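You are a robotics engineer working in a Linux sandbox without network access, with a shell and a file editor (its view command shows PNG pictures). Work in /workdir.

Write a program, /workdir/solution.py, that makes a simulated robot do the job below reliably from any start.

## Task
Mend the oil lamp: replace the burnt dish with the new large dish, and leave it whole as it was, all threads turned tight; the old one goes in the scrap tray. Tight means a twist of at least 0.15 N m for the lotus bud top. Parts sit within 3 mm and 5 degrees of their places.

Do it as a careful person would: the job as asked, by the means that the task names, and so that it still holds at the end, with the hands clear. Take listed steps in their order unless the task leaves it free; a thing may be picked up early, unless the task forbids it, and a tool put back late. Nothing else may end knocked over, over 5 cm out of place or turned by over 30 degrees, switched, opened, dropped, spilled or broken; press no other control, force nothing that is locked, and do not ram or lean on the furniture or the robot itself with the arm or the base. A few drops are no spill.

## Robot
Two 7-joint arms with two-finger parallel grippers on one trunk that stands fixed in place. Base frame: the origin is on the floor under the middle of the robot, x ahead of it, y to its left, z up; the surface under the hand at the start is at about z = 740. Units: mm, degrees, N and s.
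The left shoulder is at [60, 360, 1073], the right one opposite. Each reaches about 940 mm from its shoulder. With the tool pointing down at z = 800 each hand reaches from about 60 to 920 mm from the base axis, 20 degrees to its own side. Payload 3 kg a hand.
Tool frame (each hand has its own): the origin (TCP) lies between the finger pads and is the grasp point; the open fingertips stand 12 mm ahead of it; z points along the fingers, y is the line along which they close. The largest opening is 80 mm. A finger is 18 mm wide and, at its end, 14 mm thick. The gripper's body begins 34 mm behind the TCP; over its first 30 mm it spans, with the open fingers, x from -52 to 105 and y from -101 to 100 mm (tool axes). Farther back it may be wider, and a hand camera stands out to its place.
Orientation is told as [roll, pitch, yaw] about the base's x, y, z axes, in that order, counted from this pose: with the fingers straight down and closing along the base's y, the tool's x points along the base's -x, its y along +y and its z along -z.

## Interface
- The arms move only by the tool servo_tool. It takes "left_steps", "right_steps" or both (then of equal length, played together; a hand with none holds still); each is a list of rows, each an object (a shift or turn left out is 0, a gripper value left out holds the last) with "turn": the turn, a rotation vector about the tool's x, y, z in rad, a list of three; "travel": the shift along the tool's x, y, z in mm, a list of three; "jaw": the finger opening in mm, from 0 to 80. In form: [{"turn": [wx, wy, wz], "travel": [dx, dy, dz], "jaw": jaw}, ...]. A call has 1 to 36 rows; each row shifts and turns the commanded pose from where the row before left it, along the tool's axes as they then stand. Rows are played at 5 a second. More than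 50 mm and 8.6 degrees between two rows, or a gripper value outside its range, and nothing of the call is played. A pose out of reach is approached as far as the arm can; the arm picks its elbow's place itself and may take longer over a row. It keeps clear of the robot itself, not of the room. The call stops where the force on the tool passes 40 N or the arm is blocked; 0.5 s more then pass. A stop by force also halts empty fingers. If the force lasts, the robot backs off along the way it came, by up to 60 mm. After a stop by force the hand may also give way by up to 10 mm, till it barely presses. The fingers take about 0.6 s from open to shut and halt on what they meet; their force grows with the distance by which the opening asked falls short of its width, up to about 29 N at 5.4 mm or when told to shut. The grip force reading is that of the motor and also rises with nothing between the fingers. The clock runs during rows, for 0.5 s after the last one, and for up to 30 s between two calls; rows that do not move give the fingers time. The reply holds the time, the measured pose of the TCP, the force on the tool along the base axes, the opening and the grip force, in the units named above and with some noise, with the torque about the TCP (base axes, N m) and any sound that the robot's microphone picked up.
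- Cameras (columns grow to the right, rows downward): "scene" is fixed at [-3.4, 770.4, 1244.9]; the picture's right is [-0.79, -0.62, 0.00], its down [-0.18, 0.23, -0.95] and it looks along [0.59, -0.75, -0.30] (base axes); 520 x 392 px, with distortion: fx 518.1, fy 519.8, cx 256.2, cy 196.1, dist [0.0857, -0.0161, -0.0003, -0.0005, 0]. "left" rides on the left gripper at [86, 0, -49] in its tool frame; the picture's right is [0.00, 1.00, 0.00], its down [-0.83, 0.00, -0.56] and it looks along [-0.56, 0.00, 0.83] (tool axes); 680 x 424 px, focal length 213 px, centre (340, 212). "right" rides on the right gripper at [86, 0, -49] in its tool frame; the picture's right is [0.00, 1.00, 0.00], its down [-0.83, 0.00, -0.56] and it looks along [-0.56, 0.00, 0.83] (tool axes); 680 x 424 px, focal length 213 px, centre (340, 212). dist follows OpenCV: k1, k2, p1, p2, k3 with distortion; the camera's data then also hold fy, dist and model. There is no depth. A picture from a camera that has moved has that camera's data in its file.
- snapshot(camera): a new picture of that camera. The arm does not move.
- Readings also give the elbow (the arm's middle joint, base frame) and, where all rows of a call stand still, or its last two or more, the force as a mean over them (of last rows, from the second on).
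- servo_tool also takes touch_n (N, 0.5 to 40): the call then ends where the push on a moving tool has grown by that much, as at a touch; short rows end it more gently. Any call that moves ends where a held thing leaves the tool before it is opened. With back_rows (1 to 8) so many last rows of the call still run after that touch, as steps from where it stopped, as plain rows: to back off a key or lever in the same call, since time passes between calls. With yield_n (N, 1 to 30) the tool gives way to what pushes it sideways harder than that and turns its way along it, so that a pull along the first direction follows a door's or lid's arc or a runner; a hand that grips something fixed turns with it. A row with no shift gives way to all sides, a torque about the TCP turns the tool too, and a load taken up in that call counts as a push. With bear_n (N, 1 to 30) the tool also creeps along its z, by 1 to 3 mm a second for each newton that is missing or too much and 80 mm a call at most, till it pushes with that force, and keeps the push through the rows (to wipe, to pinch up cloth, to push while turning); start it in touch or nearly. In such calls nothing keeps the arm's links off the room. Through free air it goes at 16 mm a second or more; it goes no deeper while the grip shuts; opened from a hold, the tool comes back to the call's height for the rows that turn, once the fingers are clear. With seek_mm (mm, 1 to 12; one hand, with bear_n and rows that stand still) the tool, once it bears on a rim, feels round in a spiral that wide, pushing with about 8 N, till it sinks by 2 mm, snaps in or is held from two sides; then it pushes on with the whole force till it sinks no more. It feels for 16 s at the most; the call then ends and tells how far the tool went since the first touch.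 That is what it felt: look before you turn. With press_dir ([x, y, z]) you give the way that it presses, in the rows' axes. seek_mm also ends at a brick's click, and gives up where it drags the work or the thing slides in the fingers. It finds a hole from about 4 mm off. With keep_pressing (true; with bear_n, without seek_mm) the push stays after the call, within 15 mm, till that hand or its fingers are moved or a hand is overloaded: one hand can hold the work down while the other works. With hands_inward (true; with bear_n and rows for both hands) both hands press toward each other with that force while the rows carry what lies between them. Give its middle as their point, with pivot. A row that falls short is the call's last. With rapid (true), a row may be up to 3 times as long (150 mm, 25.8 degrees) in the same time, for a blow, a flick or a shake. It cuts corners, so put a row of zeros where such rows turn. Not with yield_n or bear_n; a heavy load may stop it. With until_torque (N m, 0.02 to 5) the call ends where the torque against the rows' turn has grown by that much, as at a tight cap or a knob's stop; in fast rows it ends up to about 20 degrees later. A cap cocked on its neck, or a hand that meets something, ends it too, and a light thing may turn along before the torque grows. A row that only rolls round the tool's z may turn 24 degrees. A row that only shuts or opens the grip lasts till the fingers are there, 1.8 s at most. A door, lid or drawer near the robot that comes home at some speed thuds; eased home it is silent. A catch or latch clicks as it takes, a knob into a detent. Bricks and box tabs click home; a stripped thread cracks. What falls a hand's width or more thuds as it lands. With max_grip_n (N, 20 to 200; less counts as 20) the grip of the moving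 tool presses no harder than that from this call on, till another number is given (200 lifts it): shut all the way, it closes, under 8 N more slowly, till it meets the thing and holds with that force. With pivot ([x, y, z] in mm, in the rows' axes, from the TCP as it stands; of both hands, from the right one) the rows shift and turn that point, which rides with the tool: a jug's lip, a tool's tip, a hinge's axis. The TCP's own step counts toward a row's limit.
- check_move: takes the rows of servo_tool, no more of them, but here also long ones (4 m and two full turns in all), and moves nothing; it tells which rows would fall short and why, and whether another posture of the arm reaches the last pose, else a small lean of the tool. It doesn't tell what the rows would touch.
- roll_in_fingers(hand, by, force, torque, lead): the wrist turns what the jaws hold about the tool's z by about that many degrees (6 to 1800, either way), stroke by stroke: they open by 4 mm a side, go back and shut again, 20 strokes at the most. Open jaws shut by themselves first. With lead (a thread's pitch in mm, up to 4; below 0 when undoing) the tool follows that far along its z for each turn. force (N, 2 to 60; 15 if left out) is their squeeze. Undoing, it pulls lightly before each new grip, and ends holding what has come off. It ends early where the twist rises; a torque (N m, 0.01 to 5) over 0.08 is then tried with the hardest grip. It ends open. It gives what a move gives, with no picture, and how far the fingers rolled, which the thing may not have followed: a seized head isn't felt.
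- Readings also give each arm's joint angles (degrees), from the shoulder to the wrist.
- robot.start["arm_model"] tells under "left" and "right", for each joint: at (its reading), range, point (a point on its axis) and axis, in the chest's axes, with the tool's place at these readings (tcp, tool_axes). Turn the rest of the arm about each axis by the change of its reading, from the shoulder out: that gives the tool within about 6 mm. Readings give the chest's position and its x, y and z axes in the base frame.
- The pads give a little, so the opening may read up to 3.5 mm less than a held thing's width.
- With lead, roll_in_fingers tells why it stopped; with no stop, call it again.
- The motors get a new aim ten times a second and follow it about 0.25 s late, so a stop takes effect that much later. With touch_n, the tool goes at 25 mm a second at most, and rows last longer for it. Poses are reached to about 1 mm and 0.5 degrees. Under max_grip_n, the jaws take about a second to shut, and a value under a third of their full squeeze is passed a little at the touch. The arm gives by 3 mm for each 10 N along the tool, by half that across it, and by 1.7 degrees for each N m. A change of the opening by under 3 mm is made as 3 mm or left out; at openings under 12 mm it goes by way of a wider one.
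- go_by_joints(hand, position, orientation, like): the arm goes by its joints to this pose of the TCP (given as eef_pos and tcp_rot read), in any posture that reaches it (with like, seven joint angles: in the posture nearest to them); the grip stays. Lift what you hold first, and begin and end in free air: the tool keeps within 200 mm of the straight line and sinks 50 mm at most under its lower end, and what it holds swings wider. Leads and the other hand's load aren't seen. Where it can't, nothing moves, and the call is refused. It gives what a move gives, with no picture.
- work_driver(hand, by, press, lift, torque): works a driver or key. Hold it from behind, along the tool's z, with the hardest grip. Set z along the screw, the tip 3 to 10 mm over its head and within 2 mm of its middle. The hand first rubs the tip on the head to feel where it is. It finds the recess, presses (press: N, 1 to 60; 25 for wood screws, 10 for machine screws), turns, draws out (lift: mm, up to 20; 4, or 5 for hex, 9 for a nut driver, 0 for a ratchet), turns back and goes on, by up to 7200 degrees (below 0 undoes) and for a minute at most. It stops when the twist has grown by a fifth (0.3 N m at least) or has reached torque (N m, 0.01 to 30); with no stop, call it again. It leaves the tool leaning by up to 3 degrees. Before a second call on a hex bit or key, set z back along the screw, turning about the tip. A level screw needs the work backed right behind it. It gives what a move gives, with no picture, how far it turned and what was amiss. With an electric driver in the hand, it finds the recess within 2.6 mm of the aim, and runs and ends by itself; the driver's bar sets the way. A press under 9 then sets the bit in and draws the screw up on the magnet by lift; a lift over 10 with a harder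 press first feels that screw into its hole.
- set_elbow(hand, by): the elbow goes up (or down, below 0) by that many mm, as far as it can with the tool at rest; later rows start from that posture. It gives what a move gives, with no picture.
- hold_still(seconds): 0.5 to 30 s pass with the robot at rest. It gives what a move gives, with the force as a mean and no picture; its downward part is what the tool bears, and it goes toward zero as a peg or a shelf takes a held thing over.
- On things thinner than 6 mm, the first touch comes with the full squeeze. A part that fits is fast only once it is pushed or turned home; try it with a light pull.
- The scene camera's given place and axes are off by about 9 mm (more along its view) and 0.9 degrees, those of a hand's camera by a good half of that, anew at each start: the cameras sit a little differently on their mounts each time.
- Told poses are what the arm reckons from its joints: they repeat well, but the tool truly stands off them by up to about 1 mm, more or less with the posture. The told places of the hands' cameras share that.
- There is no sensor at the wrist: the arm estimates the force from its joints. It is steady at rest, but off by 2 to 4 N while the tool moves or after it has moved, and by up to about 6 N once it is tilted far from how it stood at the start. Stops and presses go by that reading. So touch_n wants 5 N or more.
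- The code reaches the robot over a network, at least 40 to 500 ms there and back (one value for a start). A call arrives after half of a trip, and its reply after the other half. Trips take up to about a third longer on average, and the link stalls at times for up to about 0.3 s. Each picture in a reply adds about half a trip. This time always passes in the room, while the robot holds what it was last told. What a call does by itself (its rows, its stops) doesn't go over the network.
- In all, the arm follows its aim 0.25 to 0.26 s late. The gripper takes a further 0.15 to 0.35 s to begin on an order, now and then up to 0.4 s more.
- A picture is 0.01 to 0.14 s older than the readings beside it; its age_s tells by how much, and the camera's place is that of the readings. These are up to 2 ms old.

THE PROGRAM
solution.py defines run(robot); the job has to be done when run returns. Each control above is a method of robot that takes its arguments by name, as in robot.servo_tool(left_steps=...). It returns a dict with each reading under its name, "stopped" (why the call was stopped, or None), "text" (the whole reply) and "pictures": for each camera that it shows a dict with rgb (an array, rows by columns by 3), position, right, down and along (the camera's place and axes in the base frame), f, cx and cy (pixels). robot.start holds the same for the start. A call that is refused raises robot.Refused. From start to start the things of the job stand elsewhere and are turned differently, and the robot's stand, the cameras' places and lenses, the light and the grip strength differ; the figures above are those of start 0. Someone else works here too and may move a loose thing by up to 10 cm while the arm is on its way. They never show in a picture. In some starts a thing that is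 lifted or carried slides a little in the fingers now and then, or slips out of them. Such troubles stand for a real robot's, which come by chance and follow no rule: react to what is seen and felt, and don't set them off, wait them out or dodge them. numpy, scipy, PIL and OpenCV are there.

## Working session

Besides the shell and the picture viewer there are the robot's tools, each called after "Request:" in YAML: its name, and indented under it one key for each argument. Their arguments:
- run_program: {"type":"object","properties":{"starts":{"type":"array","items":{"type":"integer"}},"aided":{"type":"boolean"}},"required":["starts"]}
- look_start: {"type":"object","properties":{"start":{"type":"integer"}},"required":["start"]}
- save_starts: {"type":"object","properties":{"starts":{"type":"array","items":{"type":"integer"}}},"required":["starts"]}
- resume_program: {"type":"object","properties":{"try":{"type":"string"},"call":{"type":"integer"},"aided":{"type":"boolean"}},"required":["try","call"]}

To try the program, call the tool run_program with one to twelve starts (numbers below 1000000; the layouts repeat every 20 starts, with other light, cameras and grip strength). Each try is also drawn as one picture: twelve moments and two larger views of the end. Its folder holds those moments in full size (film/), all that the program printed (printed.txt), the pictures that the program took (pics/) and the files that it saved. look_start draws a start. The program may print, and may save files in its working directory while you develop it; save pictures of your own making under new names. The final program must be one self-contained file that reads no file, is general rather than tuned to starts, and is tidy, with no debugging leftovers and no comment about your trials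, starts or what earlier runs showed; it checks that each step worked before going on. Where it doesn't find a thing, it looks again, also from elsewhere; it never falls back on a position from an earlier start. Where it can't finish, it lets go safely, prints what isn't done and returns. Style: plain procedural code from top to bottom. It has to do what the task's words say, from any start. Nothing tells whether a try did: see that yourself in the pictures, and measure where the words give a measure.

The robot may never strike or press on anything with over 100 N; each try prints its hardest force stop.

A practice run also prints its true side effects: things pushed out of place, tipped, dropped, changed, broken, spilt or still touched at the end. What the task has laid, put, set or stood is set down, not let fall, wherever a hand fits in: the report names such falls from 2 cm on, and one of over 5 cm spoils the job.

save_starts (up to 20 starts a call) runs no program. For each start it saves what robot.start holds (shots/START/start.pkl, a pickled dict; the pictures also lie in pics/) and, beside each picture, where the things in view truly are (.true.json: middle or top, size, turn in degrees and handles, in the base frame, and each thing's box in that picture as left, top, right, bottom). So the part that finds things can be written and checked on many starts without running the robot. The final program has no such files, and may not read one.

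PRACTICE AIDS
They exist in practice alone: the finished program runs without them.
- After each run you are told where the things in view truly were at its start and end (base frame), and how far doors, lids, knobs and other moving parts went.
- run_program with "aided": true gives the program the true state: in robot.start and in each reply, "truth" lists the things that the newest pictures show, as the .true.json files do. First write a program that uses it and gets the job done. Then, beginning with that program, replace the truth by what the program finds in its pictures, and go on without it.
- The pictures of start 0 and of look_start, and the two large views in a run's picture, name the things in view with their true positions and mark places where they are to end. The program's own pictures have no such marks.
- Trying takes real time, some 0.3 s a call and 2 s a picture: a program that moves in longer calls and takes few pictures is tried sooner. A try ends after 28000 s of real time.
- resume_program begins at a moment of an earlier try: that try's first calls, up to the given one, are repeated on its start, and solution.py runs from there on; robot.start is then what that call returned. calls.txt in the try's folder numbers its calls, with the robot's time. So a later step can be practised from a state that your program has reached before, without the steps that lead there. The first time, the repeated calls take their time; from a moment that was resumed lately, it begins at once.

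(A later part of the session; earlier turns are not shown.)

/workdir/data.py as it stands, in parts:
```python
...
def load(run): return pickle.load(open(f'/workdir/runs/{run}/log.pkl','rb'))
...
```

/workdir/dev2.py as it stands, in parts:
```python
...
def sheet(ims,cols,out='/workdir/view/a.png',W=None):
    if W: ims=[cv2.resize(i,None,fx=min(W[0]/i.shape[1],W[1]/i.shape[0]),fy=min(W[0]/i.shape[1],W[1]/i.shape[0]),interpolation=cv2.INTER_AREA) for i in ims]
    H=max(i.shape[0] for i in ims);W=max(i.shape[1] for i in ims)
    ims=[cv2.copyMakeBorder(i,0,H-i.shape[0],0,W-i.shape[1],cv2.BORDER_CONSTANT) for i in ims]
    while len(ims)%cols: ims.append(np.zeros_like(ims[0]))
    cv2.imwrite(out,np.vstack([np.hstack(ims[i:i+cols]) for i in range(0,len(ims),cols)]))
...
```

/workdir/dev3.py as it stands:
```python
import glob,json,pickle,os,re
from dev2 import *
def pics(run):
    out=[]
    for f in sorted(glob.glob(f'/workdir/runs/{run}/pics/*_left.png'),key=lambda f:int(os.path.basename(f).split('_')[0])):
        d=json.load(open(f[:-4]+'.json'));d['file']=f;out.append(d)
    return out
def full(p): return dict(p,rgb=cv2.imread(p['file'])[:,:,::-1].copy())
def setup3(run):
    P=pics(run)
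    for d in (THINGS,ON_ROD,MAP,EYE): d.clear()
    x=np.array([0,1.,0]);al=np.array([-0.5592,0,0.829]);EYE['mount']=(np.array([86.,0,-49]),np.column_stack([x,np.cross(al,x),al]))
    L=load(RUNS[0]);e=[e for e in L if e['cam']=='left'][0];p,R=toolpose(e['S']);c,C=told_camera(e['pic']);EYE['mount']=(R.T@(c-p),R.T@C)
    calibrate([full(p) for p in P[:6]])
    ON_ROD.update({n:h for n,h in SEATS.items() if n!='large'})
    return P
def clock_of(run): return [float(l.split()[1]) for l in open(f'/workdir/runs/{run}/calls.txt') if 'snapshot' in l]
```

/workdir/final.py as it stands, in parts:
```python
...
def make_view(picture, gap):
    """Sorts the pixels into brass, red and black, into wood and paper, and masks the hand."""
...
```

Request:
run_program:
  starts: [0,3,12,16]
  aided: true

```text
start 0: the program ran to its end; ended at 523 s after 299 calls; force stops 0; side effects: none; picture: runs/016_start0/film.png
truly, at the start (base frame, mm): oil lamp foot middle [542.0, 201.0, 830.0], turned 108.0 degrees; lamp stem middle [542.0, 201.0, 793.0], turned 108.0 degrees; large dish middle [642.0, -61.0, 754.0], turned 103.0 degrees; lamp spool middle [542.0, 201.0, 850.0], turned 108.0 degrees; small dish middle [545.0, 202.0, 877.0], turned 108.0 degrees; red enamel bead middle [542.0, 201.0, 900.0], turned 108.0 degrees; lotus bud top middle [542.0, 201.0, 929.0], turned 108.0 degrees; burnt dish middle [547.0, 203.0, 823.0], turned 108.0 degrees; scrap top [495.0, -29.0, 744.0], turned -5.0 degrees; red gift box right inner wall middle [453.0, 509.0, 741.0], turned to 0.0 degrees (shut 90.0, open 0.0); red gift box right wall top middle [453.0, 540.0, 741.0], turned to 0.0 degrees (shut 90.0, open 0.0); scrap tray middle [495.0, -29.0, 755.0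], turned -5.0 degrees; red gift box right outer wall middle [453.0, 573.0, 741.0], turned to -0.0 degrees (shut 90.0, open 0.0); red gift box right back ear middle [535.0, 582.0, 741.0], turned to 0.0 degrees (shut 90.0, open 0.0); red gift box right front ear middle [372.0, 582.0, 741.0], turned to -0.0 degrees (shut 90.0, open 0.0); red gift box right lid wing middle [618.0, 592.0, 741.0], turned to 0.0 degrees (shut 90.0, open 0.0)
truly, at the end (base frame, mm): oil lamp foot middle [543.0, 202.0, 830.0], turned 103.0 degrees; lamp stem middle [543.0, 202.0, 793.0], turned 103.0 degrees; large dish middle [548.0, 203.0, 823.0], turned 104.0 degrees; lamp spool middle [542.0, 202.0, 850.0], turned 104.0 degrees; small dish middle [547.0, 203.0, 877.0], turned 104.0 degrees; red enamel bead middle [543.0, 202.0, 900.0], turned 103.0 degrees; lotus bud top middle [543.0, 202.0, 929.0], turned -130.0 degrees; burnt dish middle [502.0, -27.0, 758.0], turned 90.0 degrees; scrap top [494.0, -28.0, 744.0], turned -5.0 degrees; scrap tray middle [494.0, -28.0, 755.0], turned -5.0 degrees; oil lamp leaflet middle [853.0, 144.0, 873.0], turned -95.0 degrees
truly, parts that move: red gift box right inner wall turns from 90 (shut) to 0 (open) degrees: 0 at the start, 0 to 0 on the way, 0 at the end; red gift box right wall top turns from 90 (shut) to 0 (open) degrees: 0 at the start, 0 to 0 on the way, 0 at the end; red gift box right outer wall turns from 90 (shut) to 0 (open) degrees: -0 at the start, -0 to -0 on the way, -0 at the end; red gift box right back ear turns from 90 (shut) to 0 (open) degrees: 0 at the start, 0 to 0 on the way, 0 at the end; red gift box right front ear turns from 90 (shut) to 0 (open) degrees: -0 at the start, -0 to -0 on the way, -0 at the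 end; red gift box right lid wing turns from 90 (shut) to 0 (open) degrees: 0 at the start, 0 to 0 on the way, 0 at the end; red gift box tuck flap turns from 90 (shut) to 0 (open) degrees: -0 at the start, -0 to -0 on the way, -0 at the end; red gift box lid turns from 90 (shut) to 0 (open) degrees: -0 at the start, -0 to -0 on the way, -0 at the end
The top is tight; its twist read 0.15 N m

start 3: the program ran to its end; ended at 555 s after 342 calls; force stops 0; side effects: none; picture: runs/016_start3/film.png
truly, at the start (base frame, mm): oil lamp foot middle [687.0, 270.0, 830.0], turned 75.0 degrees; lamp stem middle [687.0, 270.0, 793.0], turned 75.0 degrees; large dish middle [718.0, 6.0, 754.0], turned 77.0 degrees; lamp spool middle [687.0, 270.0, 850.0], turned 75.0 degrees; small dish middle [691.0, 269.0, 877.0], turned 75.0 degrees; red enamel bead middle [687.0, 270.0, 900.0], turned 75.0 degrees; lotus bud top middle [687.0, 270.0, 929.0], turned 75.0 degrees; burnt dish middle [693.0, 268.0, 823.0], turned 75.0 degrees; scrap top [521.0, 0.0, 744.0], turned -90.0 degrees; scrap tray middle [521.0, 0.0, 755.0], turned -90.0 degrees
truly, at the end (base frame, mm): oil lamp foot middle [688.0, 269.0, 830.0], turned 75.0 degrees; lamp stem middle [688.0, 269.0, 793.0], turned 75.0 degrees; large dish middle [694.0, 267.0, 823.0], turned 74.0 degrees; lamp spool middle [688.0, 269.0, 850.0], turned 74.0 degrees; small dish middle [692.0, 268.0, 877.0], turned 73.0 degrees; red enamel bead middle [634.0, 191.0, 749.0], turned 65.0 degrees; lotus bud top middle [561.0, 200.0, 760.0], turned -115.0 degrees; burnt dish middle [527.0, -4.0, 758.0], turned 50.0 degrees; scrap top [521.0, 0.0, 744.0], turned -90.0 degrees; scrap tray middle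 [521.0, 0.0, 755.0], turned -90.0 degrees; oil lamp leaflet middle [936.0, 140.0, 873.0], turned -98.0 degrees
truly, parts that move: red gift box right inner wall turns from 90 (shut) to 0 (open) degrees: 0 at the start, 0 to 0 on the way, 0 at the end; red gift box right wall top turns from 90 (shut) to 0 (open) degrees: 0 at the start, 0 to 0 on the way, 0 at the end; red gift box right back ear turns from 90 (shut) to 0 (open) degrees: 0 at the start, 0 to 0 on the way, 0 at the end; red gift box right lid wing turns from 90 (shut) to 0 (open) degrees: 0 at the start, 0 to 0 on the way, 0 at the end; red gift box right outer wall turns from 90 (shut) to 0 (open) degrees: -0 at the start, -0 to -0 on the way, -0 at the end; red gift box right front ear turns from 90 (shut) to 0 (open) degrees: -0 at the start, -0 to -0 on the way, -0 at the end; red gift box back wall turns from 90 (shut) to 0 (open) degrees: -0 at the start, -0 to -0 on the way, -0 at the end; red gift box tuck flap turns from 90 (shut) to 0 (open) degrees: -0 at the start, -0 to -0 on the way, -0 at the end
Mishap: the hand finds no way to bring the bead to the table
Mishap: the hand finds no way to bring the bead to the table
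Mishap: the hand finds no way to bring the bead to the table
Mishap: the hand finds no way to bring the bead to the table
Mishap: the hand finds no way to bring the bead to the table
Mishap: the hand finds no way to bring the bead to the table
Mishap: the hand finds no way to bring the bead to the table
Mishap: the hand finds no way to bring the bead to the table
Mishap: the hand finds no way to bring the bead to the table
Mishap: the hand finds no way to bring the bead to the table
Mishap: the hand finds no way to bring the bead to the table
Mishap: the hand finds no way to bring the bead to the table
Mishap: the hand finds no way to bring the bead to the table
Stopped, as too much has gone wrong. Not done: the bead is not on the lamp, the top is not on the lamp, the top is not tight.
Letting go where the hand is: the hand finds no way to bring the bead to the table

start 12: the program ran to its end; ended at 1343 s after 470 calls; force stops 0; side effects: none; picture: runs/016_start12/film.png
truly, at the start (base frame, mm): oil lamp foot middle [592.0, -35.0, 830.0], turned 83.0 degrees; lamp stem middle [592.0, -35.0, 793.0], turned 83.0 degrees; large dish middle [594.0, -152.0, 754.0], turned 92.0 degrees; lamp spool middle [592.0, -35.0, 850.0], turned 83.0 degrees; small dish middle [596.0, -35.0, 877.0], turned 83.0 degrees; red enamel bead middle [592.0, -35.0, 900.0], turned 83.0 degrees; lotus bud top middle [592.0, -35.0, 929.0], turned 83.0 degrees; burnt dish middle [598.0, -35.0, 823.0], turned 83.0 degrees; scrap top [371.0, -200.0, 744.0], turned -90.0 degrees; oil lamp leaflet middle [796.0, -13.0, 873.0], turned -97.0 degrees; scrap tray middle [371.0, -200.0, 755.0], turned -90.0 degrees
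truly, at the end (base frame, mm): oil lamp foot middle [592.0, -35.0, 830.0], turned 84.0 degrees; lamp stem middle [592.0, -35.0, 793.0], turned 84.0 degrees; large dish middle [594.0, -152.0, 754.0], turned 92.0 degrees; lamp spool middle [600.0, 220.0, 753.0], turned 109.0 degrees; small dish middle [444.0, 120.0, 754.0], turned 90.0 degrees; red enamel bead middle [560.0, 140.0, 749.0], turned 110.0 degrees; lotus bud top middle [441.0, 0.0, 760.0], turned -111.0 degrees; burnt dish middle [378.0, -199.0, 758.0], turned 114.0 degrees; scrap top [371.0, -200.0, 744.0], turned -90.0 degrees; oil lamp leaflet middle [796.0, -13.0, 873.0], turned -97.0 degrees; scrap tray middle [371.0, -200.0, 755.0], turned -90.0 degrees
truly, parts that move: red gift box right back ear turns from 90 (shut) to 0 (open) degrees: 0 at the start, 0 to 0 on the way, 0 at the end; red gift box right inner wall turns from 90 (shut) to 0 (open) degrees: 0 at the start, 0 to 0 on the way, 0 at the end; red gift box right lid wing turns from 90 (shut) to 0 (open) degrees: 0 at the start, 0 to 0 on the way, 0 at the end; red gift box right wall top turns from 90 (shut) to 0 (open) degrees: 0 at the start, 0 to 0 on the way, 0 at the end; red gift box right outer wall turns from 90 (shut) to 0 (open) degrees: -0 at the start, -0 to -0 on the way, -0 at the end; red gift box right front ear turns from 90 (shut) to 0 (open) degrees: -0 at the start, -0 to -0 on the way, -0 at the end; red gift box back wall turns from 90 (shut) to 0 (open) degrees: -0 at the start, -0 to -0 on the way, -0 at the end; red gift box lid turns from 90 (shut) to 0 (open) degrees: -0 at the start, -0 to -0 on the way, -0 at the end
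Mishap: the large does not stay where it is seen
Mishap: the large does not stay where it is seen
Mishap: the large does not stay where it is seen
Mishap: the large does not stay where it is seen
Mishap: the large does not stay where it is seen
Mishap: the large does not stay where it is seen
Mishap: the large does not stay where it is seen
Mishap: the large does not stay where it is seen
Mishap: the large does not stay where it is seen
Mishap: the large does not stay where it is seen
Mishap: the large does not stay where it is seen
Mishap: the large does not stay where it is seen
Mishap: the large does not stay where it is seen
Stopped, as too much has gone wrong. Not done: the large is not on the lamp, the spool is not on the lamp, the small is not on the lamp, the bead is not on the lamp, the top is not on the lamp, the top is not tight.

start 16: the program ran to its end; ended at 495 s after 268 calls; force stops 0; side effects: none; picture: runs/016_start16/film.png
truly, at the start (base frame, mm): oil lamp foot middle [406.0, 47.0, 830.0], turned 146.0 degrees; lamp stem middle [406.0, 47.0, 793.0], turned 146.0 degrees; large dish middle [598.0, -195.0, 754.0], turned 99.0 degrees; lamp spool middle [406.0, 47.0, 850.0], turned 146.0 degrees; small dish middle [408.0, 51.0, 877.0], turned 146.0 degrees; red enamel bead middle [406.0, 47.0, 900.0], turned 146.0 degrees; lotus bud top middle [406.0, 47.0, 929.0], turned 146.0 degrees; burnt dish middle [409.0, 52.0, 823.0], turned 146.0 degrees; scrap top [610.0, -5.0, 744.0], turned -145.0 degrees; red gift box right inner wall middle [453.0, 359.0, 741.0], turned to 0.0 degrees (shut 90.0, open 0.0); red gift box right wall top middle [453.0, 390.0, 741.0], turned to 0.0 degrees (shut 90.0, open 0.0);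 red gift box right back ear middle [535.0, 432.0, 741.0], turned to 0.0 degrees (shut 90.0, open 0.0); red gift box right outer wall middle [453.0, 423.0, 741.0], turned to -0.0 degrees (shut 90.0, open 0.0); red gift box right lid wing middle [618.0, 442.0, 741.0], turned to 0.0 degrees (shut 90.0, open 0.0); red gift box right front ear middle [372.0, 432.0, 741.0], turned to -0.0 degrees (shut 90.0, open 0.0)
truly, at the end (base frame, mm): oil lamp foot middle [407.0, 52.0, 830.0], turned 144.0 degrees; lamp stem middle [407.0, 52.0, 793.0], turned 144.0 degrees; large dish middle [413.0, 51.0, 823.0], turned 72.0 degrees; lamp spool middle [407.0, 52.0, 850.0], turned 162.0 degrees; small dish middle [410.0, 56.0, 877.0], turned 144.0 degrees; red enamel bead middle [407.0, 52.0, 900.0], turned 143.0 degrees; lotus bud top middle [407.0, 52.0, 929.0], turned -82.0 degrees; burnt dish middle [612.0, 0.0, 758.0], turned 162.0 degrees; scrap top [610.0, -5.0, 744.0], turned -145.0 degrees; scrap tray middle [610.0, -5.0, 755.0], turned -145.0 degrees; oil lamp leaflet middle [853.0, -76.0, 873.0], turned -87.0 degrees
truly, parts that move: red gift box right inner wall turns from 90 (shut) to 0 (open) degrees: 0 at the start, 0 to 0 on the way, 0 at the end; red gift box right wall top turns from 90 (shut) to 0 (open) degrees: 0 at the start, 0 to 0 on the way, 0 at the end; red gift box right back ear turns from 90 (shut) to 0 (open) degrees: 0 at the start, 0 to 0 on the way, 0 at the end; red gift box right outer wall turns from 90 (shut) to 0 (open) degrees: -0 at the start, -0 to -0 on the way, -0 at the end; red gift box right lid wing turns from 90 (shut) to 0 (open) degrees: 0 at the start, 0 to 0 on the way, 0 at the end; red gift box right front ear turns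 from 90 (shut) to 0 (open) degrees: -0 at the start, -0 to -0 on the way, -0 at the end; red gift box back wall turns from 90 (shut) to 0 (open) degrees: -0 at the start, -0 to -0 on the way, -0 at the end
The top is tight; its twist read 0.17 N m
```

```bash
cd /workdir; echo == 3; grep -n "" runs/016_start3/out.txt | awk '$2>285 && $2<372' | cut -c1-175 | head -50; echo == 12;  awk '$1>205 && $1<275' runs/016_start12/out.txt | cut -c1-150 | head -30
```

```text
== 3
95: 287.8   locate large True s0.42 err [1.0, -0.2, 0.0] yaw 0.3 tilt 0.0/0
96: 287.8 LAID large table call 184
97: 287.8 PUT large call 184
98: 287.8   choose [781.2, 540.0, 764.0] b282 l40
99: 293.0   locate large True s0.43 err [1.4, 0.2, 0.0] yaw 0.4 tilt 0.0/0
100: 297.2   locate large True s0.34 err [1.9, -1.3, 0.0] yaw 0.7 tilt 0.0/0
101: 301.4 took large call 190
102: 301.4   choose [688.5, 269.0, 832.9] b280 l40
103: 304.3   hold SLID s0.73/0.72 fit err [1.6, -0.7, 4.1] yaw 0.1 tilt 0.4/1 | kept err [1.6, -0.7, 4.1] yaw 0.1 tilt 0.5/1 gap 23.4
104: 304.3   locate lamp True s0.54 err [1.7, -1.1, -0.0] yaw -0.4 tilt 0.0/0
105: 304.3   choose [688.6, 267.5, 829.2] b281 l40
106: 307.2   hold  s0.72/0.71 fit err [1.8, -1.4, 3.7] yaw -0.5 tilt 0.0/0 | kept err [1.8, -1.4, 3.7] yaw -0.5 tilt 0.0/0 gap 23.4
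107: 307.2   locate lamp True s0.54 err [1.6, -1.2, -0.0] yaw -0.4 tilt 0.0/0
108: 307.2   choose [780.1, 519.6, 760.2] b275 l40
109: 311.6   hold  s0.77/0.80 fit err [1.9, -0.4, 3.3] yaw -0.1 tilt 0.0/1 | kept err [1.8, -0.4, 4.0] yaw -0.1 tilt 0.0/1 gap 23.4
110: 316.8   feel True 752.3 [780.5, 519.6, 764.1] [-0.3, 1.7, -2.3]
111: 320.8   locate large True s0.41 err [1.1, -0.4, 0.0] yaw 0.1 tilt 0.0/0
112: 320.8 LAID large table call 205
113: 320.8 PUT large call 205
114: 320.8   choose [780.2, 519.6, 764.0] b275 l40
115: 326.2   locate large True s0.42 err [0.9, -0.3, 0.0] yaw 0.5 tilt 0.0/0
116: 330.2   locate large True s0.42 err [1.8, -1.6, 0.0] yaw 0.4 tilt 0.0/0
117: 335.4 took large call 212
118: 335.4   choose [688.6, 268.2, 833.3] b280 l40
119: 338.4   hold SLID s0.75/0.74 fit err [1.6, -0.9, 3.7] yaw -0.7 tilt 0.0/1 | kept err [1.6, -0.9, 3.7] yaw -0.7 tilt 0.0/1 gap 23.4
120: 338.4   locate lamp True s0.56 err [1.4, -1.4, -0.0] yaw -0.4 tilt 0.0/0
121: 338.4   choose [688.6, 266.7, 829.6] b281 l40
122: 341.3   hold  s0.74/0.73 fit err [0.9, -0.9, 3.9] yaw -0.7 tilt 0.0/0 | kept err [0.9, -1.0, 3.9] yaw -0.6 tilt 0.0/0 gap 23.4
123: 341.3   locate lamp True s0.55 err [1.7, -1.7, -0.0] yaw -0.4 tilt 0.0/0
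124: 341.3   choose [780.4, 518.8, 760.6] b275 l40
125: 345.7   hold  s0.80/0.82 fit err [1.7, -0.0, 3.2] yaw -0.0 tilt 0.0/0 | kept err [1.8, -0.1, 4.1] yaw -0.0 tilt 0.0/0 gap 23.4
126: 351.0   feel True 752.6 [780.7, 518.0, 764.5] [-0.3, 1.6, -2.1]
127: 354.8   locate large True s0.40 err [2.5, -0.9, 0.0] yaw 0.7 tilt 0.0/0
128: 354.8 LAID large table call 227
129: 354.8 PUT large call 227
130: 354.8   choose [781.6, 520.1, 764.0] b282 l40
131: 360.1   locate large True s0.43 err [2.5, -0.9, 0.0] yaw 0.7 tilt 0.0/0
132: 364.4   locate large True s0.39 err [2.1, -1.7, 0.0] yaw 0.7 tilt 0.0/0
133: 368.9 took large call 233
134: 368.9   choose [688.5, 268.3, 832.7] b286 l40
135: 371.8   hold SLID s0.82/0.78 fit err [1.5, -0.6, 3.4] yaw 0.3 tilt 0.0/0 | kept err [1.5, -0.6, 3.4] yaw 0.3 tilt 0.0/0 gap 23.4
136: 371.8   locate lamp True s0.56 err [1.7, -1.9, -0.0] yaw -0.4 tilt 0.0/0
137: 371.8   choose [688.7, 267.3, 829.5] b287 l40
== 12
 206.6   hold SLID s0.84/0.84 fit err [-0.6, -0.8, 2.8] yaw -0.2 tilt 0.0/0 | kept err [-0.5, -0.8, 2.8] yaw -0.2 tilt 0.0/0 gap 23.0
 206.6   locate tray True s0.56 err [1.6, -1.9, 0.0] yaw 34.7 tilt 0.0/None
 206.6   check left hand would fall short: row 5, 6, 7 (row 5: the arm would meet the other arm; short by 10.0 mm and 9.0 degrees; another posture of 
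 206.6   choose [372.5, -202.4, 768.7] b329 l40
 210.3   hold  s0.80/0.79 fit err [-0.6, -1.6, 1.5] yaw -0.2 tilt 0.0/0 | kept err [-0.6, -1.3, 2.2] yaw -0.2 tilt 0.5/0 gap 23.0
 210.3   locate tray True s0.35 err [-1.4, -1.8, 0.0] yaw -35.5 tilt 0.0/None
 218.3   feel True 760.7 [372.9, -203.4, 771.7] [0.4, -0.6, 1.1]
 222.1   locate burnt True s0.33 err [0.4, -2.4, 0.0] yaw 0.0 tilt 0.0/0
 222.1 LAID burnt tray call 143
 222.1   choose [588.2, -154.4, 764.0] b79 l40
 232.7   locate large False s0.00 
 242.1   locate large True s0.64 err [0.3, -1.2, 0.0] yaw 0.2 tilt 0.0/0
 242.1   choose [588.4, -153.4, 764.0] b79 l40
 249.7   locate large False s0.64 
 259.0   locate large True s0.64 err [-0.0, -1.2, 0.0] yaw -0.3 tilt 0.0/0
 259.0   choose [588.1, -153.4, 764.0] b79 l40
 266.5   locate large False s0.64 
```

```bash
cd /workdir && for s in 0 16; do echo == $s; grep -h "hold\|twist\|feel\|STOP\|RAISED\|bare" runs/016_start$s/out.txt | cut -c1-165; done
```

```text
== 0
 113.9   feel False 941.3 [541.8, 201.1, 940.3] [-0.1, -1.8, -1.8]
 118.2   hold  s0.82/0.82 fit err [-0.3, -0.1, -0.7] yaw -8.0 tilt 0.0/0 | kept err [-0.3, -0.1, 0.2] yaw -8.0 tilt 0.0/0 gap 26.5
 122.6   feel True 749.3 [460.6, 340.7, 757.9] [0.5, -2.1, 1.1]
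 139.7   hold SLID s0.72/0.83 fit err [0.5, 0.5, -2.0] yaw 0.1 tilt 0.0/0 | kept err [-0.1, 0.1, -1.8] yaw 0.5 tilt 10.1/0 gap 27.4
 144.7   hold  s0.83/0.83 fit err [-0.5, 0.0, -2.0] yaw -0.2 tilt 0.0/10 | kept err [-0.5, 0.0, -2.0] yaw -0.2 tilt 0.0/10 gap 27.4
 149.1   feel True 746.2 [660.9, 380.6, 753.7] [-0.1, -2.8, 0.1]
 166.2   hold  s0.90/0.90 fit err [-0.3, 0.5, -2.3] yaw -0.1 tilt 0.3/0 | kept err [-0.2, -0.3, -0.4] yaw -0.0 tilt 0.5/0 gap 22.9
 171.1   feel True 760.5 [540.0, 419.7, 768.2] [-0.4, -2.6, 2.5]
 189.8   hold  s0.78/0.80 fit err [-0.4, 0.6, -0.7] yaw 0.9 tilt 0.6/0 | kept err [-0.5, 0.2, -0.8] yaw 0.9 tilt 1.1/0 gap 23.0
 194.3   feel True 749.0 [640.4, 299.1, 756.9] [-0.7, -3.0, -1.9]
 212.6   hold  s0.91/0.91 fit err [-0.8, -0.3, 2.5] yaw -0.3 tilt 0.5/0 | kept err [-0.9, -0.4, -0.0] yaw -0.3 tilt 0.9/0 gap 22.9
 219.1   feel True 762.9 [496.0, -27.7, 770.8] [-2.0, -3.2, -0.8]
 237.5   hold  s0.89/0.89 fit err [-0.4, -0.2, 2.3] yaw -0.1 tilt 0.2/0 | kept err [-0.3, -0.6, -0.4] yaw -0.1 tilt 0.0/0 gap 23.1
 243.3   feel True 825.1 [541.4, 200.3, 929.9] [0.5, -1.5, -3.2]
 255.9   feel True 825.1 [542.1, 200.3, 832.8] [-0.7, -2.5, -0.6]
 271.4   hold  s0.65/0.65 fit err [-0.7, 0.6, -0.4] yaw 0.5 tilt 0.0/0 | kept err [-0.7, 0.6, -0.4] yaw 0.5 tilt 0.0/0 gap 23.0
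 279.0   feel True 846.4 [541.6, 201.4, 854.4] [-0.5, -2.3, 0.7]
 292.8   hold  s0.79/0.80 fit err [0.5, 1.2, -1.3] yaw -0.2 tilt 0.0/3 | kept err [0.4, 0.6, -1.4] yaw -0.2 tilt 0.0/3 gap 22.9
 297.6   feel True 883.6 [541.4, 200.9, 948.4] [-1.6, -2.0, 1.8]
 308.5   feel True 883.6 [542.3, 201.2, 890.7] [0.9, -3.3, -1.0]
 325.5   hold SLID s0.64/0.79 fit err [-0.6, -0.9, -0.7] yaw 0.4 tilt 0.0/0 | kept err [-1.4, -2.0, 0.1] yaw 1.2 tilt 15.2/0 gap 27.6
 327.8   hold  s0.70/0.70 fit err [-1.4, -1.0, -0.8] yaw -0.9 tilt 0.0/15 | kept err [-1.4, -0.9, -0.9] yaw -0.9 tilt 0.3/15 gap 27.6
 331.5   feel True 897.4 [541.3, 200.1, 934.4] [0.1, -1.1, -0.8]
 331.5   STOP stopped in row 3 (left hand): it sank and bears again, or is held from two sides; the commanded pose is now the measured one
 338.9   feel True 897.4 [539.9, 199.1, 918.5] [1.3, -3.0, -1.7]
 338.9   STOP stopped in row 3 (left hand): it sank and bears again, or is held from two sides; the commanded pose is now the measured one
 349.2   feel True 897.4 [540.7, 199.8, 903.4] [-0.7, -2.1, -1.4]
 362.0   hold  s0.78/0.78 fit err [-0.3, 0.4, 0.9] yaw -8.5 tilt 0.2/0 | kept err [-0.3, 0.4, -0.0] yaw -8.5 tilt 0.3/0 gap 26.7
 365.6   feel True 925.9 [541.7, 201.3, 933.7] [1.2, 0.0, 0.4]
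 449.4   twist 0.11 past 41 grip 29.2
 461.4   twist 0.11 past 68 grip 29.1
 472.5   twist 0.13 past 95 grip 29.0
 483.5   twist 0.14 past 117 grip 28.9
 494.2   twist 0.03 past 135 grip 28.7
 507.8   twist 0.15 past 186 grip 28.9
== 16
 116.7   feel False 941.3 [407.2, 47.4, 940.6] [-0.5, 1.4, -0.5]
 121.3   hold  s0.80/0.85 fit err [-1.8, -0.9, 2.0] yaw 23.0 tilt 0.4/0 | kept err [-1.8, -0.9, 0.7] yaw 23.0 tilt 0.4/0 gap 26.6
 125.8   feel True 749.6 [360.9, -139.2, 757.9] [0.0, 2.3, 1.2]
 142.1   hold  s0.76/0.82 fit err [1.0, 0.1, -1.3] yaw -0.1 tilt 0.0/0 | kept err [1.0, 0.1, -0.1] yaw -0.1 tilt 0.0/0 gap 27.4
 146.4   feel True 745.1 [440.7, 240.4, 752.6] [1.6, 1.1, 0.5]
 164.4   hold  s0.84/0.86 fit err [0.3, -0.5, -2.6] yaw -0.1 tilt 0.0/1 | kept err [0.1, -1.3, -0.2] yaw -0.1 tilt 0.0/1 gap 23.0
 169.4   feel True 760.9 [560.8, 220.2, 769.1] [0.6, -0.4, -1.9]
 186.8   hold  s0.77/0.78 fit err [0.2, 0.3, -0.3] yaw -0.1 tilt 0.4/0 | kept err [0.2, 0.3, -0.3] yaw -0.1 tilt 0.5/0 gap 23.4
 191.2   feel True 749.2 [379.6, 179.2, 757.0] [1.5, 0.7, 0.3]
 209.8   hold  s0.90/0.91 fit err [0.7, -0.6, 1.6] yaw -0.3 tilt 0.0/1 | kept err [0.7, -0.7, -0.4] yaw -0.3 tilt 0.0/1 gap 23.4
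 216.1   feel True 763.5 [609.6, -6.4, 771.5] [1.3, -0.2, -2.5]
 234.6   hold  s0.87/0.87 fit err [0.1, -0.3, 2.5] yaw 0.3 tilt 0.0/0 | kept err [-0.3, -1.3, 0.1] yaw 0.3 tilt 0.0/0 gap 23.0
 244.3   feel True 825.4 [406.8, 45.8, 833.4] [1.2, 0.7, -0.5]
 259.6   hold  s0.81/0.83 fit err [0.2, -0.5, 0.5] yaw -1.5 tilt 0.4/0 | kept err [0.3, -0.4, 0.5] yaw -1.5 tilt 0.5/0 gap 23.0
 264.4   feel True 846.0 [406.9, 46.4, 922.2] [0.1, 2.2, 0.3]
 264.4   STOP stopped in row 3 (left hand): it sank and bears again, or is held from two sides; the commanded pose is now the measured one
 280.1   feel True 846.0 [406.0, 47.6, 854.0] [2.3, -0.1, -0.1]
 293.1   hold  s0.84/0.84 fit err [0.9, 0.1, -1.3] yaw -0.2 tilt 0.8/0 | kept err [0.2, -0.9, 0.6] yaw -0.2 tilt 1.2/0 gap 23.0
 297.9   feel True 884.0 [406.5, 45.6, 949.0] [-0.6, 1.2, -1.5]
 297.9   STOP stopped in row 3 (left hand): it sank and bears again, or is held from two sides; the commanded pose is now the measured one
 303.3   feel True 884.0 [406.5, 46.2, 934.2] [-0.2, 0.7, -1.0]
 328.4   feel True 884.0 [405.2, 51.5, 891.8] [0.9, 1.8, -0.7]
 344.8   hold SLID s0.71/0.82 fit err [0.3, 0.2, -0.5] yaw -0.5 tilt 0.2/0 | kept err [-0.5, -0.2, -0.3] yaw -1.1 tilt 12.0/0 gap 27.4
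 347.0   hold  s0.79/0.80 fit err [-0.8, -0.3, -0.8] yaw 0.7 tilt 0.2/12 | kept err [-0.9, -0.4, -0.5] yaw 0.7 tilt 0.0/12 gap 27.4
 350.5   feel True 896.3 [405.4, 51.2, 934.0] [1.0, -0.1, 1.8]
 350.5   STOP stopped in row 3 (left hand): it sank and bears again, or is held from two sides; the commanded pose is now the measured one
 357.0   feel True 896.3 [404.2, 51.0, 917.7] [0.7, 1.4, 2.0]
 357.0   STOP stopped in row 3 (left hand): it sank and bears again, or is held from two sides; the commanded pose is now the measured one
 364.2   feel True 896.3 [404.1, 52.0, 902.9] [1.6, 1.8, 1.8]
 377.5   hold  s0.74/0.73 fit err [0.4, -0.0, -0.0] yaw 22.9 tilt 0.0/0 | kept err [0.4, -0.0, -1.1] yaw 22.9 tilt 0.0/0 gap 26.6
 381.0   feel True 925.9 [406.1, 52.3, 933.4] [1.0, -0.1, 2.0]
 464.0   twist 0.11 past 41 grip 26.3
 476.2   twist 0.17 past 68 grip 25.4
```

```bash
cd /workdir && cat > lg2.py <<'E'
import sys,pickle,numpy as np
run,t0,t1=sys.argv[1],float(sys.argv[2]),float(sys.argv[3]);names=sys.argv[4:]
L=pickle.load(open(f'/workdir/runs/{run}/log.pkl','rb'));clock=0
for i,(n,kw,r) in enumerate(L):
    clock=r.get('clock',clock)
    if not t0<=clock<=t1 or n=='check_move': continue
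    if n=='snapshot':
        print(i,'  snap',[(t['name'].split()[-2 if 'dish' in t['name'] else -1],*[int(x) for x in t['centre']],int(t['yaw']),t['tilt']) for t in r.get('truth',[]) if any(k in t['name'] for k in names) and 'centre' in t]);continue
    extra=[l for l in r['text'].split('\n') if not l.startswith(('left_','right_','chest','clock','truth','stops so'))]
    print(i,clock,n[:5],len(kw.get('left_steps',[])),{k:v for k,v in kw.items() if k not in('left_steps','press_dir')},r['left_eef_pos'],r['left_tcp_rot'][2],'F',r['left_wrist_force'],'T',r['left_wrist_torque'][2],r['left_finger_gap'],' | '.join(extra)[:int(150)])
E
python lg2.py 016_start16 292 335 foot small | cut -c1-330; python lg2.py 016_start0 440 515 foot top | cut -c1-150 | grep -v "hold_"
```

```text
174 293.1 servo 9 {} [490.6, 171.0, 964.5] 55.6 F [0.7, 1.4, -1.8] T -0.26 23.0 left joints allow a turn about the tool's z of: [250.0, -70.0]
175   snap [('foot', 406, 47, 830, 146, 0), ('small', 493, 175, 949, 147, 0)]
176 296.5 servo 8 {} [406.5, 45.7, 957.7] 55.3 F [0.9, 0.0, -0.2] T -0.38 23.0 left joints allow a turn about the tool's z of: [260.0, -60.0]
177 297.9 servo 5 {'touch_n': 6} [406.5, 45.6, 949.0] 55.2 F [-0.6, 1.2, -1.5] T -0.24 23.0 left joints allow a turn about the tool's z of: [250.0, -60.0] | stopped in row 2 (left hand): the force on the tool changed by as much as was asked; 
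178 302.2 servo 3 {'bear_n': 4, 'seek_mm': 2} [406.6, 46.3, 934.6] 55.3 F [0.0, 0.1, 0.9] T -0.33 23.0 left joints allow a turn about the tool's z of: [250.0, -70.0] | the left tool went since the first touch: [0.1, 0.2, -14.0] | stopped in row 3 (left 
179 303.3 servo 4 {'touch_n': 6} [406.5, 46.2, 934.2] 55.3 F [-0.2, 0.7, -1.0] T -0.15 23.0 left joints allow a turn about the tool's z of: [250.0, -70.0] | stopped in row 1 (left hand): the force on the tool changed by as much as was asked; 
180 327.2 servo 3 {'bear_n': 4, 'seek_mm': 3} [405.1, 51.8, 893.1] 55.3 F [1.4, 1.4, -2.4] T -0.34 23.0 left joints allow a turn about the tool's z of: [250.0, -70.0] | the left tool went since the first touch: [-1.7, 4.9, 1.3]
181 328.4 servo 1 {'touch_n': 6} [405.2, 51.5, 891.8] 55.2 F [0.9, 1.8, -0.7] T -0.16 23.0 left joints allow a turn about the tool's z of: [250.0, -70.0] | stopped in row 1 (left hand): the force on the tool changed by as much as was asked; 
182 329.4 servo 2 {} [405.0, 51.3, 892.5] 55.3 F [1.1, 1.9, -2.4] T -0.28 23.0 left joints allow a turn about the tool's z of: [250.0, -70.0]
183 330.7 servo 1 {} [405.0, 51.2, 892.6] 55.3 F [1.3, 1.6, -0.9] T -0.3 35.3 left joints allow a turn about the tool's z of: [250.0, -70.0]
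184 333.4 servo 10 {} [488.7, 177.2, 965.1] 55.3 F [0.0, 0.4, 0.3] T -0.13 35.3 left joints allow a turn about the tool's z of: [250.0, -70.0]
185   snap [('foot', 405, 52, 830, 147, 0), ('small', 407, 55, 877, 147, 0)]
249 442.4 servo 15 {} [542.0, 200.2, 927.9] 76.4 F [1.3, -2.2, -2.5] T -0.01 36.7 left joints allow a turn about the tool's z of: [300.0, -20.0]Traceback (most recent call last):
  File "/workdir/lg2.py", line 8, in <module>
    print(i,'  snap',[(t['name'].split()[-2 if 'dish' in t['name'] else -1],*[int(x) for x in t['centre']],int(t['yaw']),t['tilt']) for t in r.get('truth',[]) if any(k in t['name'] for k in names) and 'centre' in t]);continue
                                                                                                               ~^^^^^^^
KeyError: 'yaw'
```

```bash
cd /workdir && python - <<'E'
from dev3 import *
run='016_start12';P=setup3(run);T=clock_of(run)
ims=[]
for t in (232.8,242.2):
    k=int(np.argmin(np.abs(np.array(T)-t)));p=full(P[k+1]);v=make_view(p,37)
    ims+=[p['rgb'][:,:,::-1].copy(),(v['colours'][:,:,::-1]*255*(0.4+0.6*v['seen'][...,None])).astype(np.uint8)]
sheet(ims,2)
E
```

```text
(no output)
```

View /workdir/view/a.png

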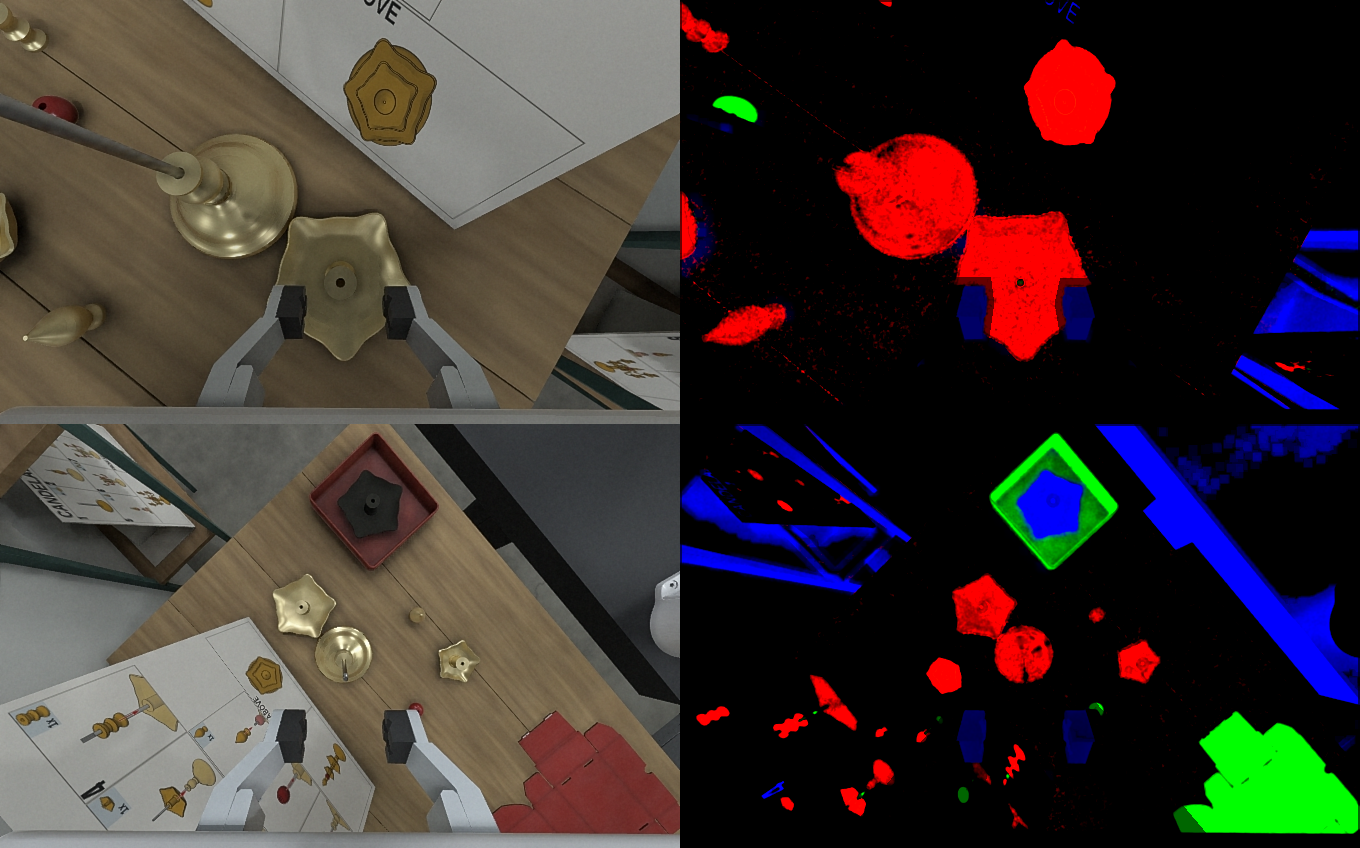

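```bash
cd /workdir && sed -i "s/and 'centre' in t\]/and 'yaw' in t and 'centre' in t]/; s/'truth','stops so'/'truth','stops so','left joints'/" lg2.py && python lg2.py 016_start0 358 515 foot lotus | cut -c1-150 | grep -v "hold_" | grep "snap\|26\.[0-9] $" | cut -c1-130; python lg2.py 016_start16 375 495 foot lotus | grep snap
```

```text
214 359.1 servo 1 {} [460.7, 340.3, 758.9] 71.3 F [1.9, -0.6, 0.8] T 0.05 26.7 
216 362.0 servo 10 {} [541.8, 201.2, 964.6] 49.7 F [1.3, -0.8, -2.1] T 0.01 26.7 
217   snap [('foot', 541, 201, 830, 108, 0), ('top', 542, 201, 966, -67, 0)]
218 363.9 servo 3 {} [541.0, 201.0, 948.5] 49.8 F [1.0, 0.1, -0.4] T -0.09 26.7 
220 368.9 servo 13 {} [542.5, 201.6, 932.9] 173.6 F [2.4, 0.6, 1.8] T -0.01 26.7 
222   snap [('foot', 541, 201, 830, 108, 0), ('top', 541, 201, 934, 54, 0)]
223 375.8 servo 1 {'max_grip_n': 30} [541.7, 200.3, 932.5] 76.5 F [0.9, -1.3, -1.2] T -0.07 26.7 
224 379.3 servo 14 {} [543.2, 201.5, 931.9] 173.8 F [2.1, 0.1, 4.0] T -0.04 26.7 
226   snap [('foot', 541, 201, 830, 108, 0), ('top', 541, 201, 934, 152, 0)]
227 385.6 servo 1 {'max_grip_n': 30} [541.6, 200.1, 931.9] 76.6 F [-0.7, 0.3, 0.4] T -0.07 26.7 
228 389.1 servo 14 {} [543.3, 201.2, 931.2] 173.7 F [2.3, -0.8, 4.3] T -0.18 26.5 
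230   snap [('foot', 542, 201, 830, 108, 0), ('top', 542, 201, 933, -111, 0)]
231 395.6 servo 1 {'max_grip_n': 30} [541.6, 200.5, 931.5] 76.6 F [-1.2, -0.8, -1.8] T -0.07 26.7 
232 399.1 servo 14 {} [543.0, 201.4, 930.8] 173.7 F [2.6, 1.9, 4.0] T -0.01 26.7 
234   snap [('foot', 542, 201, 830, 108, 0), ('top', 542, 201, 932, -14, 0)]
235 405.2 servo 1 {'max_grip_n': 30} [541.7, 200.5, 930.4] 76.5 F [-0.4, -2.0, -1.6] T -0.07 26.7 
236 408.8 servo 14 {} [543.1, 201.2, 930.0] 173.6 F [1.0, -0.5, 3.0] T -0.04 26.7 
238   snap [('foot', 542, 201, 830, 108, 0), ('top', 542, 201, 931, 83, 0)]
239 415.0 servo 1 {'max_grip_n': 30} [542.0, 200.6, 930.0] 76.6 F [1.2, -1.9, -1.9] T -0.17 26.7 
240 418.5 servo 14 {} [542.6, 201.2, 929.2] 173.7 F [2.0, 1.0, 3.5] T -0.07 26.7 
242   snap [('foot', 542, 201, 830, 108, 0), ('top', 542, 201, 931, 180, 0)]
243 424.8 servo 1 {'max_grip_n': 30} [541.8, 200.2, 929.2] 76.5 F [-0.7, -0.8, -0.2] T -0.02 26.5 
244 428.3 servo 14 {} [543.4, 201.3, 928.3] 173.7 F [2.2, 0.5, 3.7] T -0.05 26.5 
246   snap [('foot', 542, 201, 830, 108, 0), ('top', 542, 201, 930, -83, 0)]
247 434.6 servo 1 {'max_grip_n': 30} [541.7, 200.2, 928.6] 76.3 F [0.3, -1.6, -1.8] T -0.08 26.7 
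248 438.1 servo 14 {} [543.3, 201.1, 927.9] 173.7 F [3.5, -0.2, 1.9] T -0.07 26.7 
250   snap [('foot', 542, 201, 830, 108, 0), ('top', 542, 201, 929, 14, 0)]
251 444.1 servo 1 {'max_grip_n': 30} [542.0, 200.3, 927.9] 76.2 F [1.1, -2.2, -2.5] T -0.02 26.7 
252 446.4 servo 8 {} [542.0, 201.3, 927.4] -47.1 F [-2.8, 1.4, 5.2] T 0.3 26.5 
257   snap [('foot', 542, 200, 830, 108, 0), ('top', 542, 200, 929, -106, 0)]
259 457.6 servo 1 {'max_grip_n': 30} [542.0, 201.4, 927.4] -47.3 F [-2.0, -1.2, 0.1] T 0.02 26.5 
260 459.1 servo 4 {} [541.9, 201.8, 927.0] -74.2 F [0.2, -1.2, 4.3] T 0.19 26.7 
265   snap [('foot', 542, 200, 830, 107, 0), ('top', 542, 200, 929, -122, 0)]
266 468.0 servo 1 {'max_grip_n': 30} [541.7, 201.4, 927.0] -74.8 F [2.1, -1.6, 0.4] T 0.01 26.7 
267 469.5 servo 4 {} [542.1, 201.9, 926.5] -101.6 F [-1.1, 0.3, 5.4] T 0.24 26.8 
272   snap [('foot', 542, 201, 830, 107, 0), ('top', 542, 201, 929, -123, 0)]
273 479.3 servo 1 {'max_grip_n': 30} [542.2, 201.7, 927.3] -102.0 F [0.5, -2.3, 0.0] T -0.06 26.7 
274 480.6 servo 3 {} [541.7, 201.1, 926.7] -122.7 F [-2.9, 0.0, 2.4] T 0.17 26.7 
279   snap [('foot', 541, 201, 830, 107, 0), ('top', 541, 201, 929, -125, 0)]
280 490.5 servo 1 {'max_grip_n': 30} [542.3, 201.8, 927.6] -123.3 F [-2.6, 0.0, -1.8] T -0.11 26.7 
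281 491.8 servo 3 {} [542.8, 202.2, 926.7] -140.7 F [0.3, 1.3, 3.3] T 0.24 26.5 
286   snap [('foot', 541, 201, 830, 107, 0), ('top', 541, 201, 929, -126, 0)]
287 503.2 servo 1 {'max_grip_n': 30} [541.8, 201.4, 927.3] 76.7 F [0.4, -1.6, -0.9] T -0.1 26.7 
293   snap [('foot', 543, 202, 830, 103, 0), ('top', 543, 202, 929, -130, 0)]
214   snap [('foot', 405, 52, 830, 147, 0), ('top', 405, 52, 967, -27, 0)]
219   snap [('foot', 405, 52, 830, 147, 0), ('top', 405, 52, 934, 97, 0)]
223   snap [('foot', 405, 52, 830, 147, 0), ('top', 405, 52, 934, -165, 0)]
227   snap [('foot', 405, 52, 830, 147, 0), ('top', 405, 52, 933, -68, 0)]
231   snap [('foot', 405, 52, 830, 147, 0), ('top', 405, 52, 932, 28, 0)]
235   snap [('foot', 405, 52, 830, 147, 0), ('top', 405, 52, 931, 126, 0)]
239   snap [('foot', 405, 52, 830, 147, 0), ('top', 405, 52, 931, -137, 0)]
243   snap [('foot', 405, 52, 830, 147, 0), ('top', 405, 52, 930, -40, 0)]
247   snap [('foot', 405, 52, 830, 147, 0), ('top', 405, 52, 929, 57, 0)]
254   snap [('foot', 406, 52, 830, 147, 0), ('top', 406, 52, 929, -61, 0)]
262   snap [('foot', 407, 52, 830, 144, 0), ('top', 407, 52, 929, -82, 0)]
265   snap [('foot', 407, 52, 830, 144, 0), ('top', 407, 52, 929, -82, 0)]
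267   snap [('foot', 407, 52, 830, 144, 0), ('top', 407, 52, 929, -82, 0)]
```

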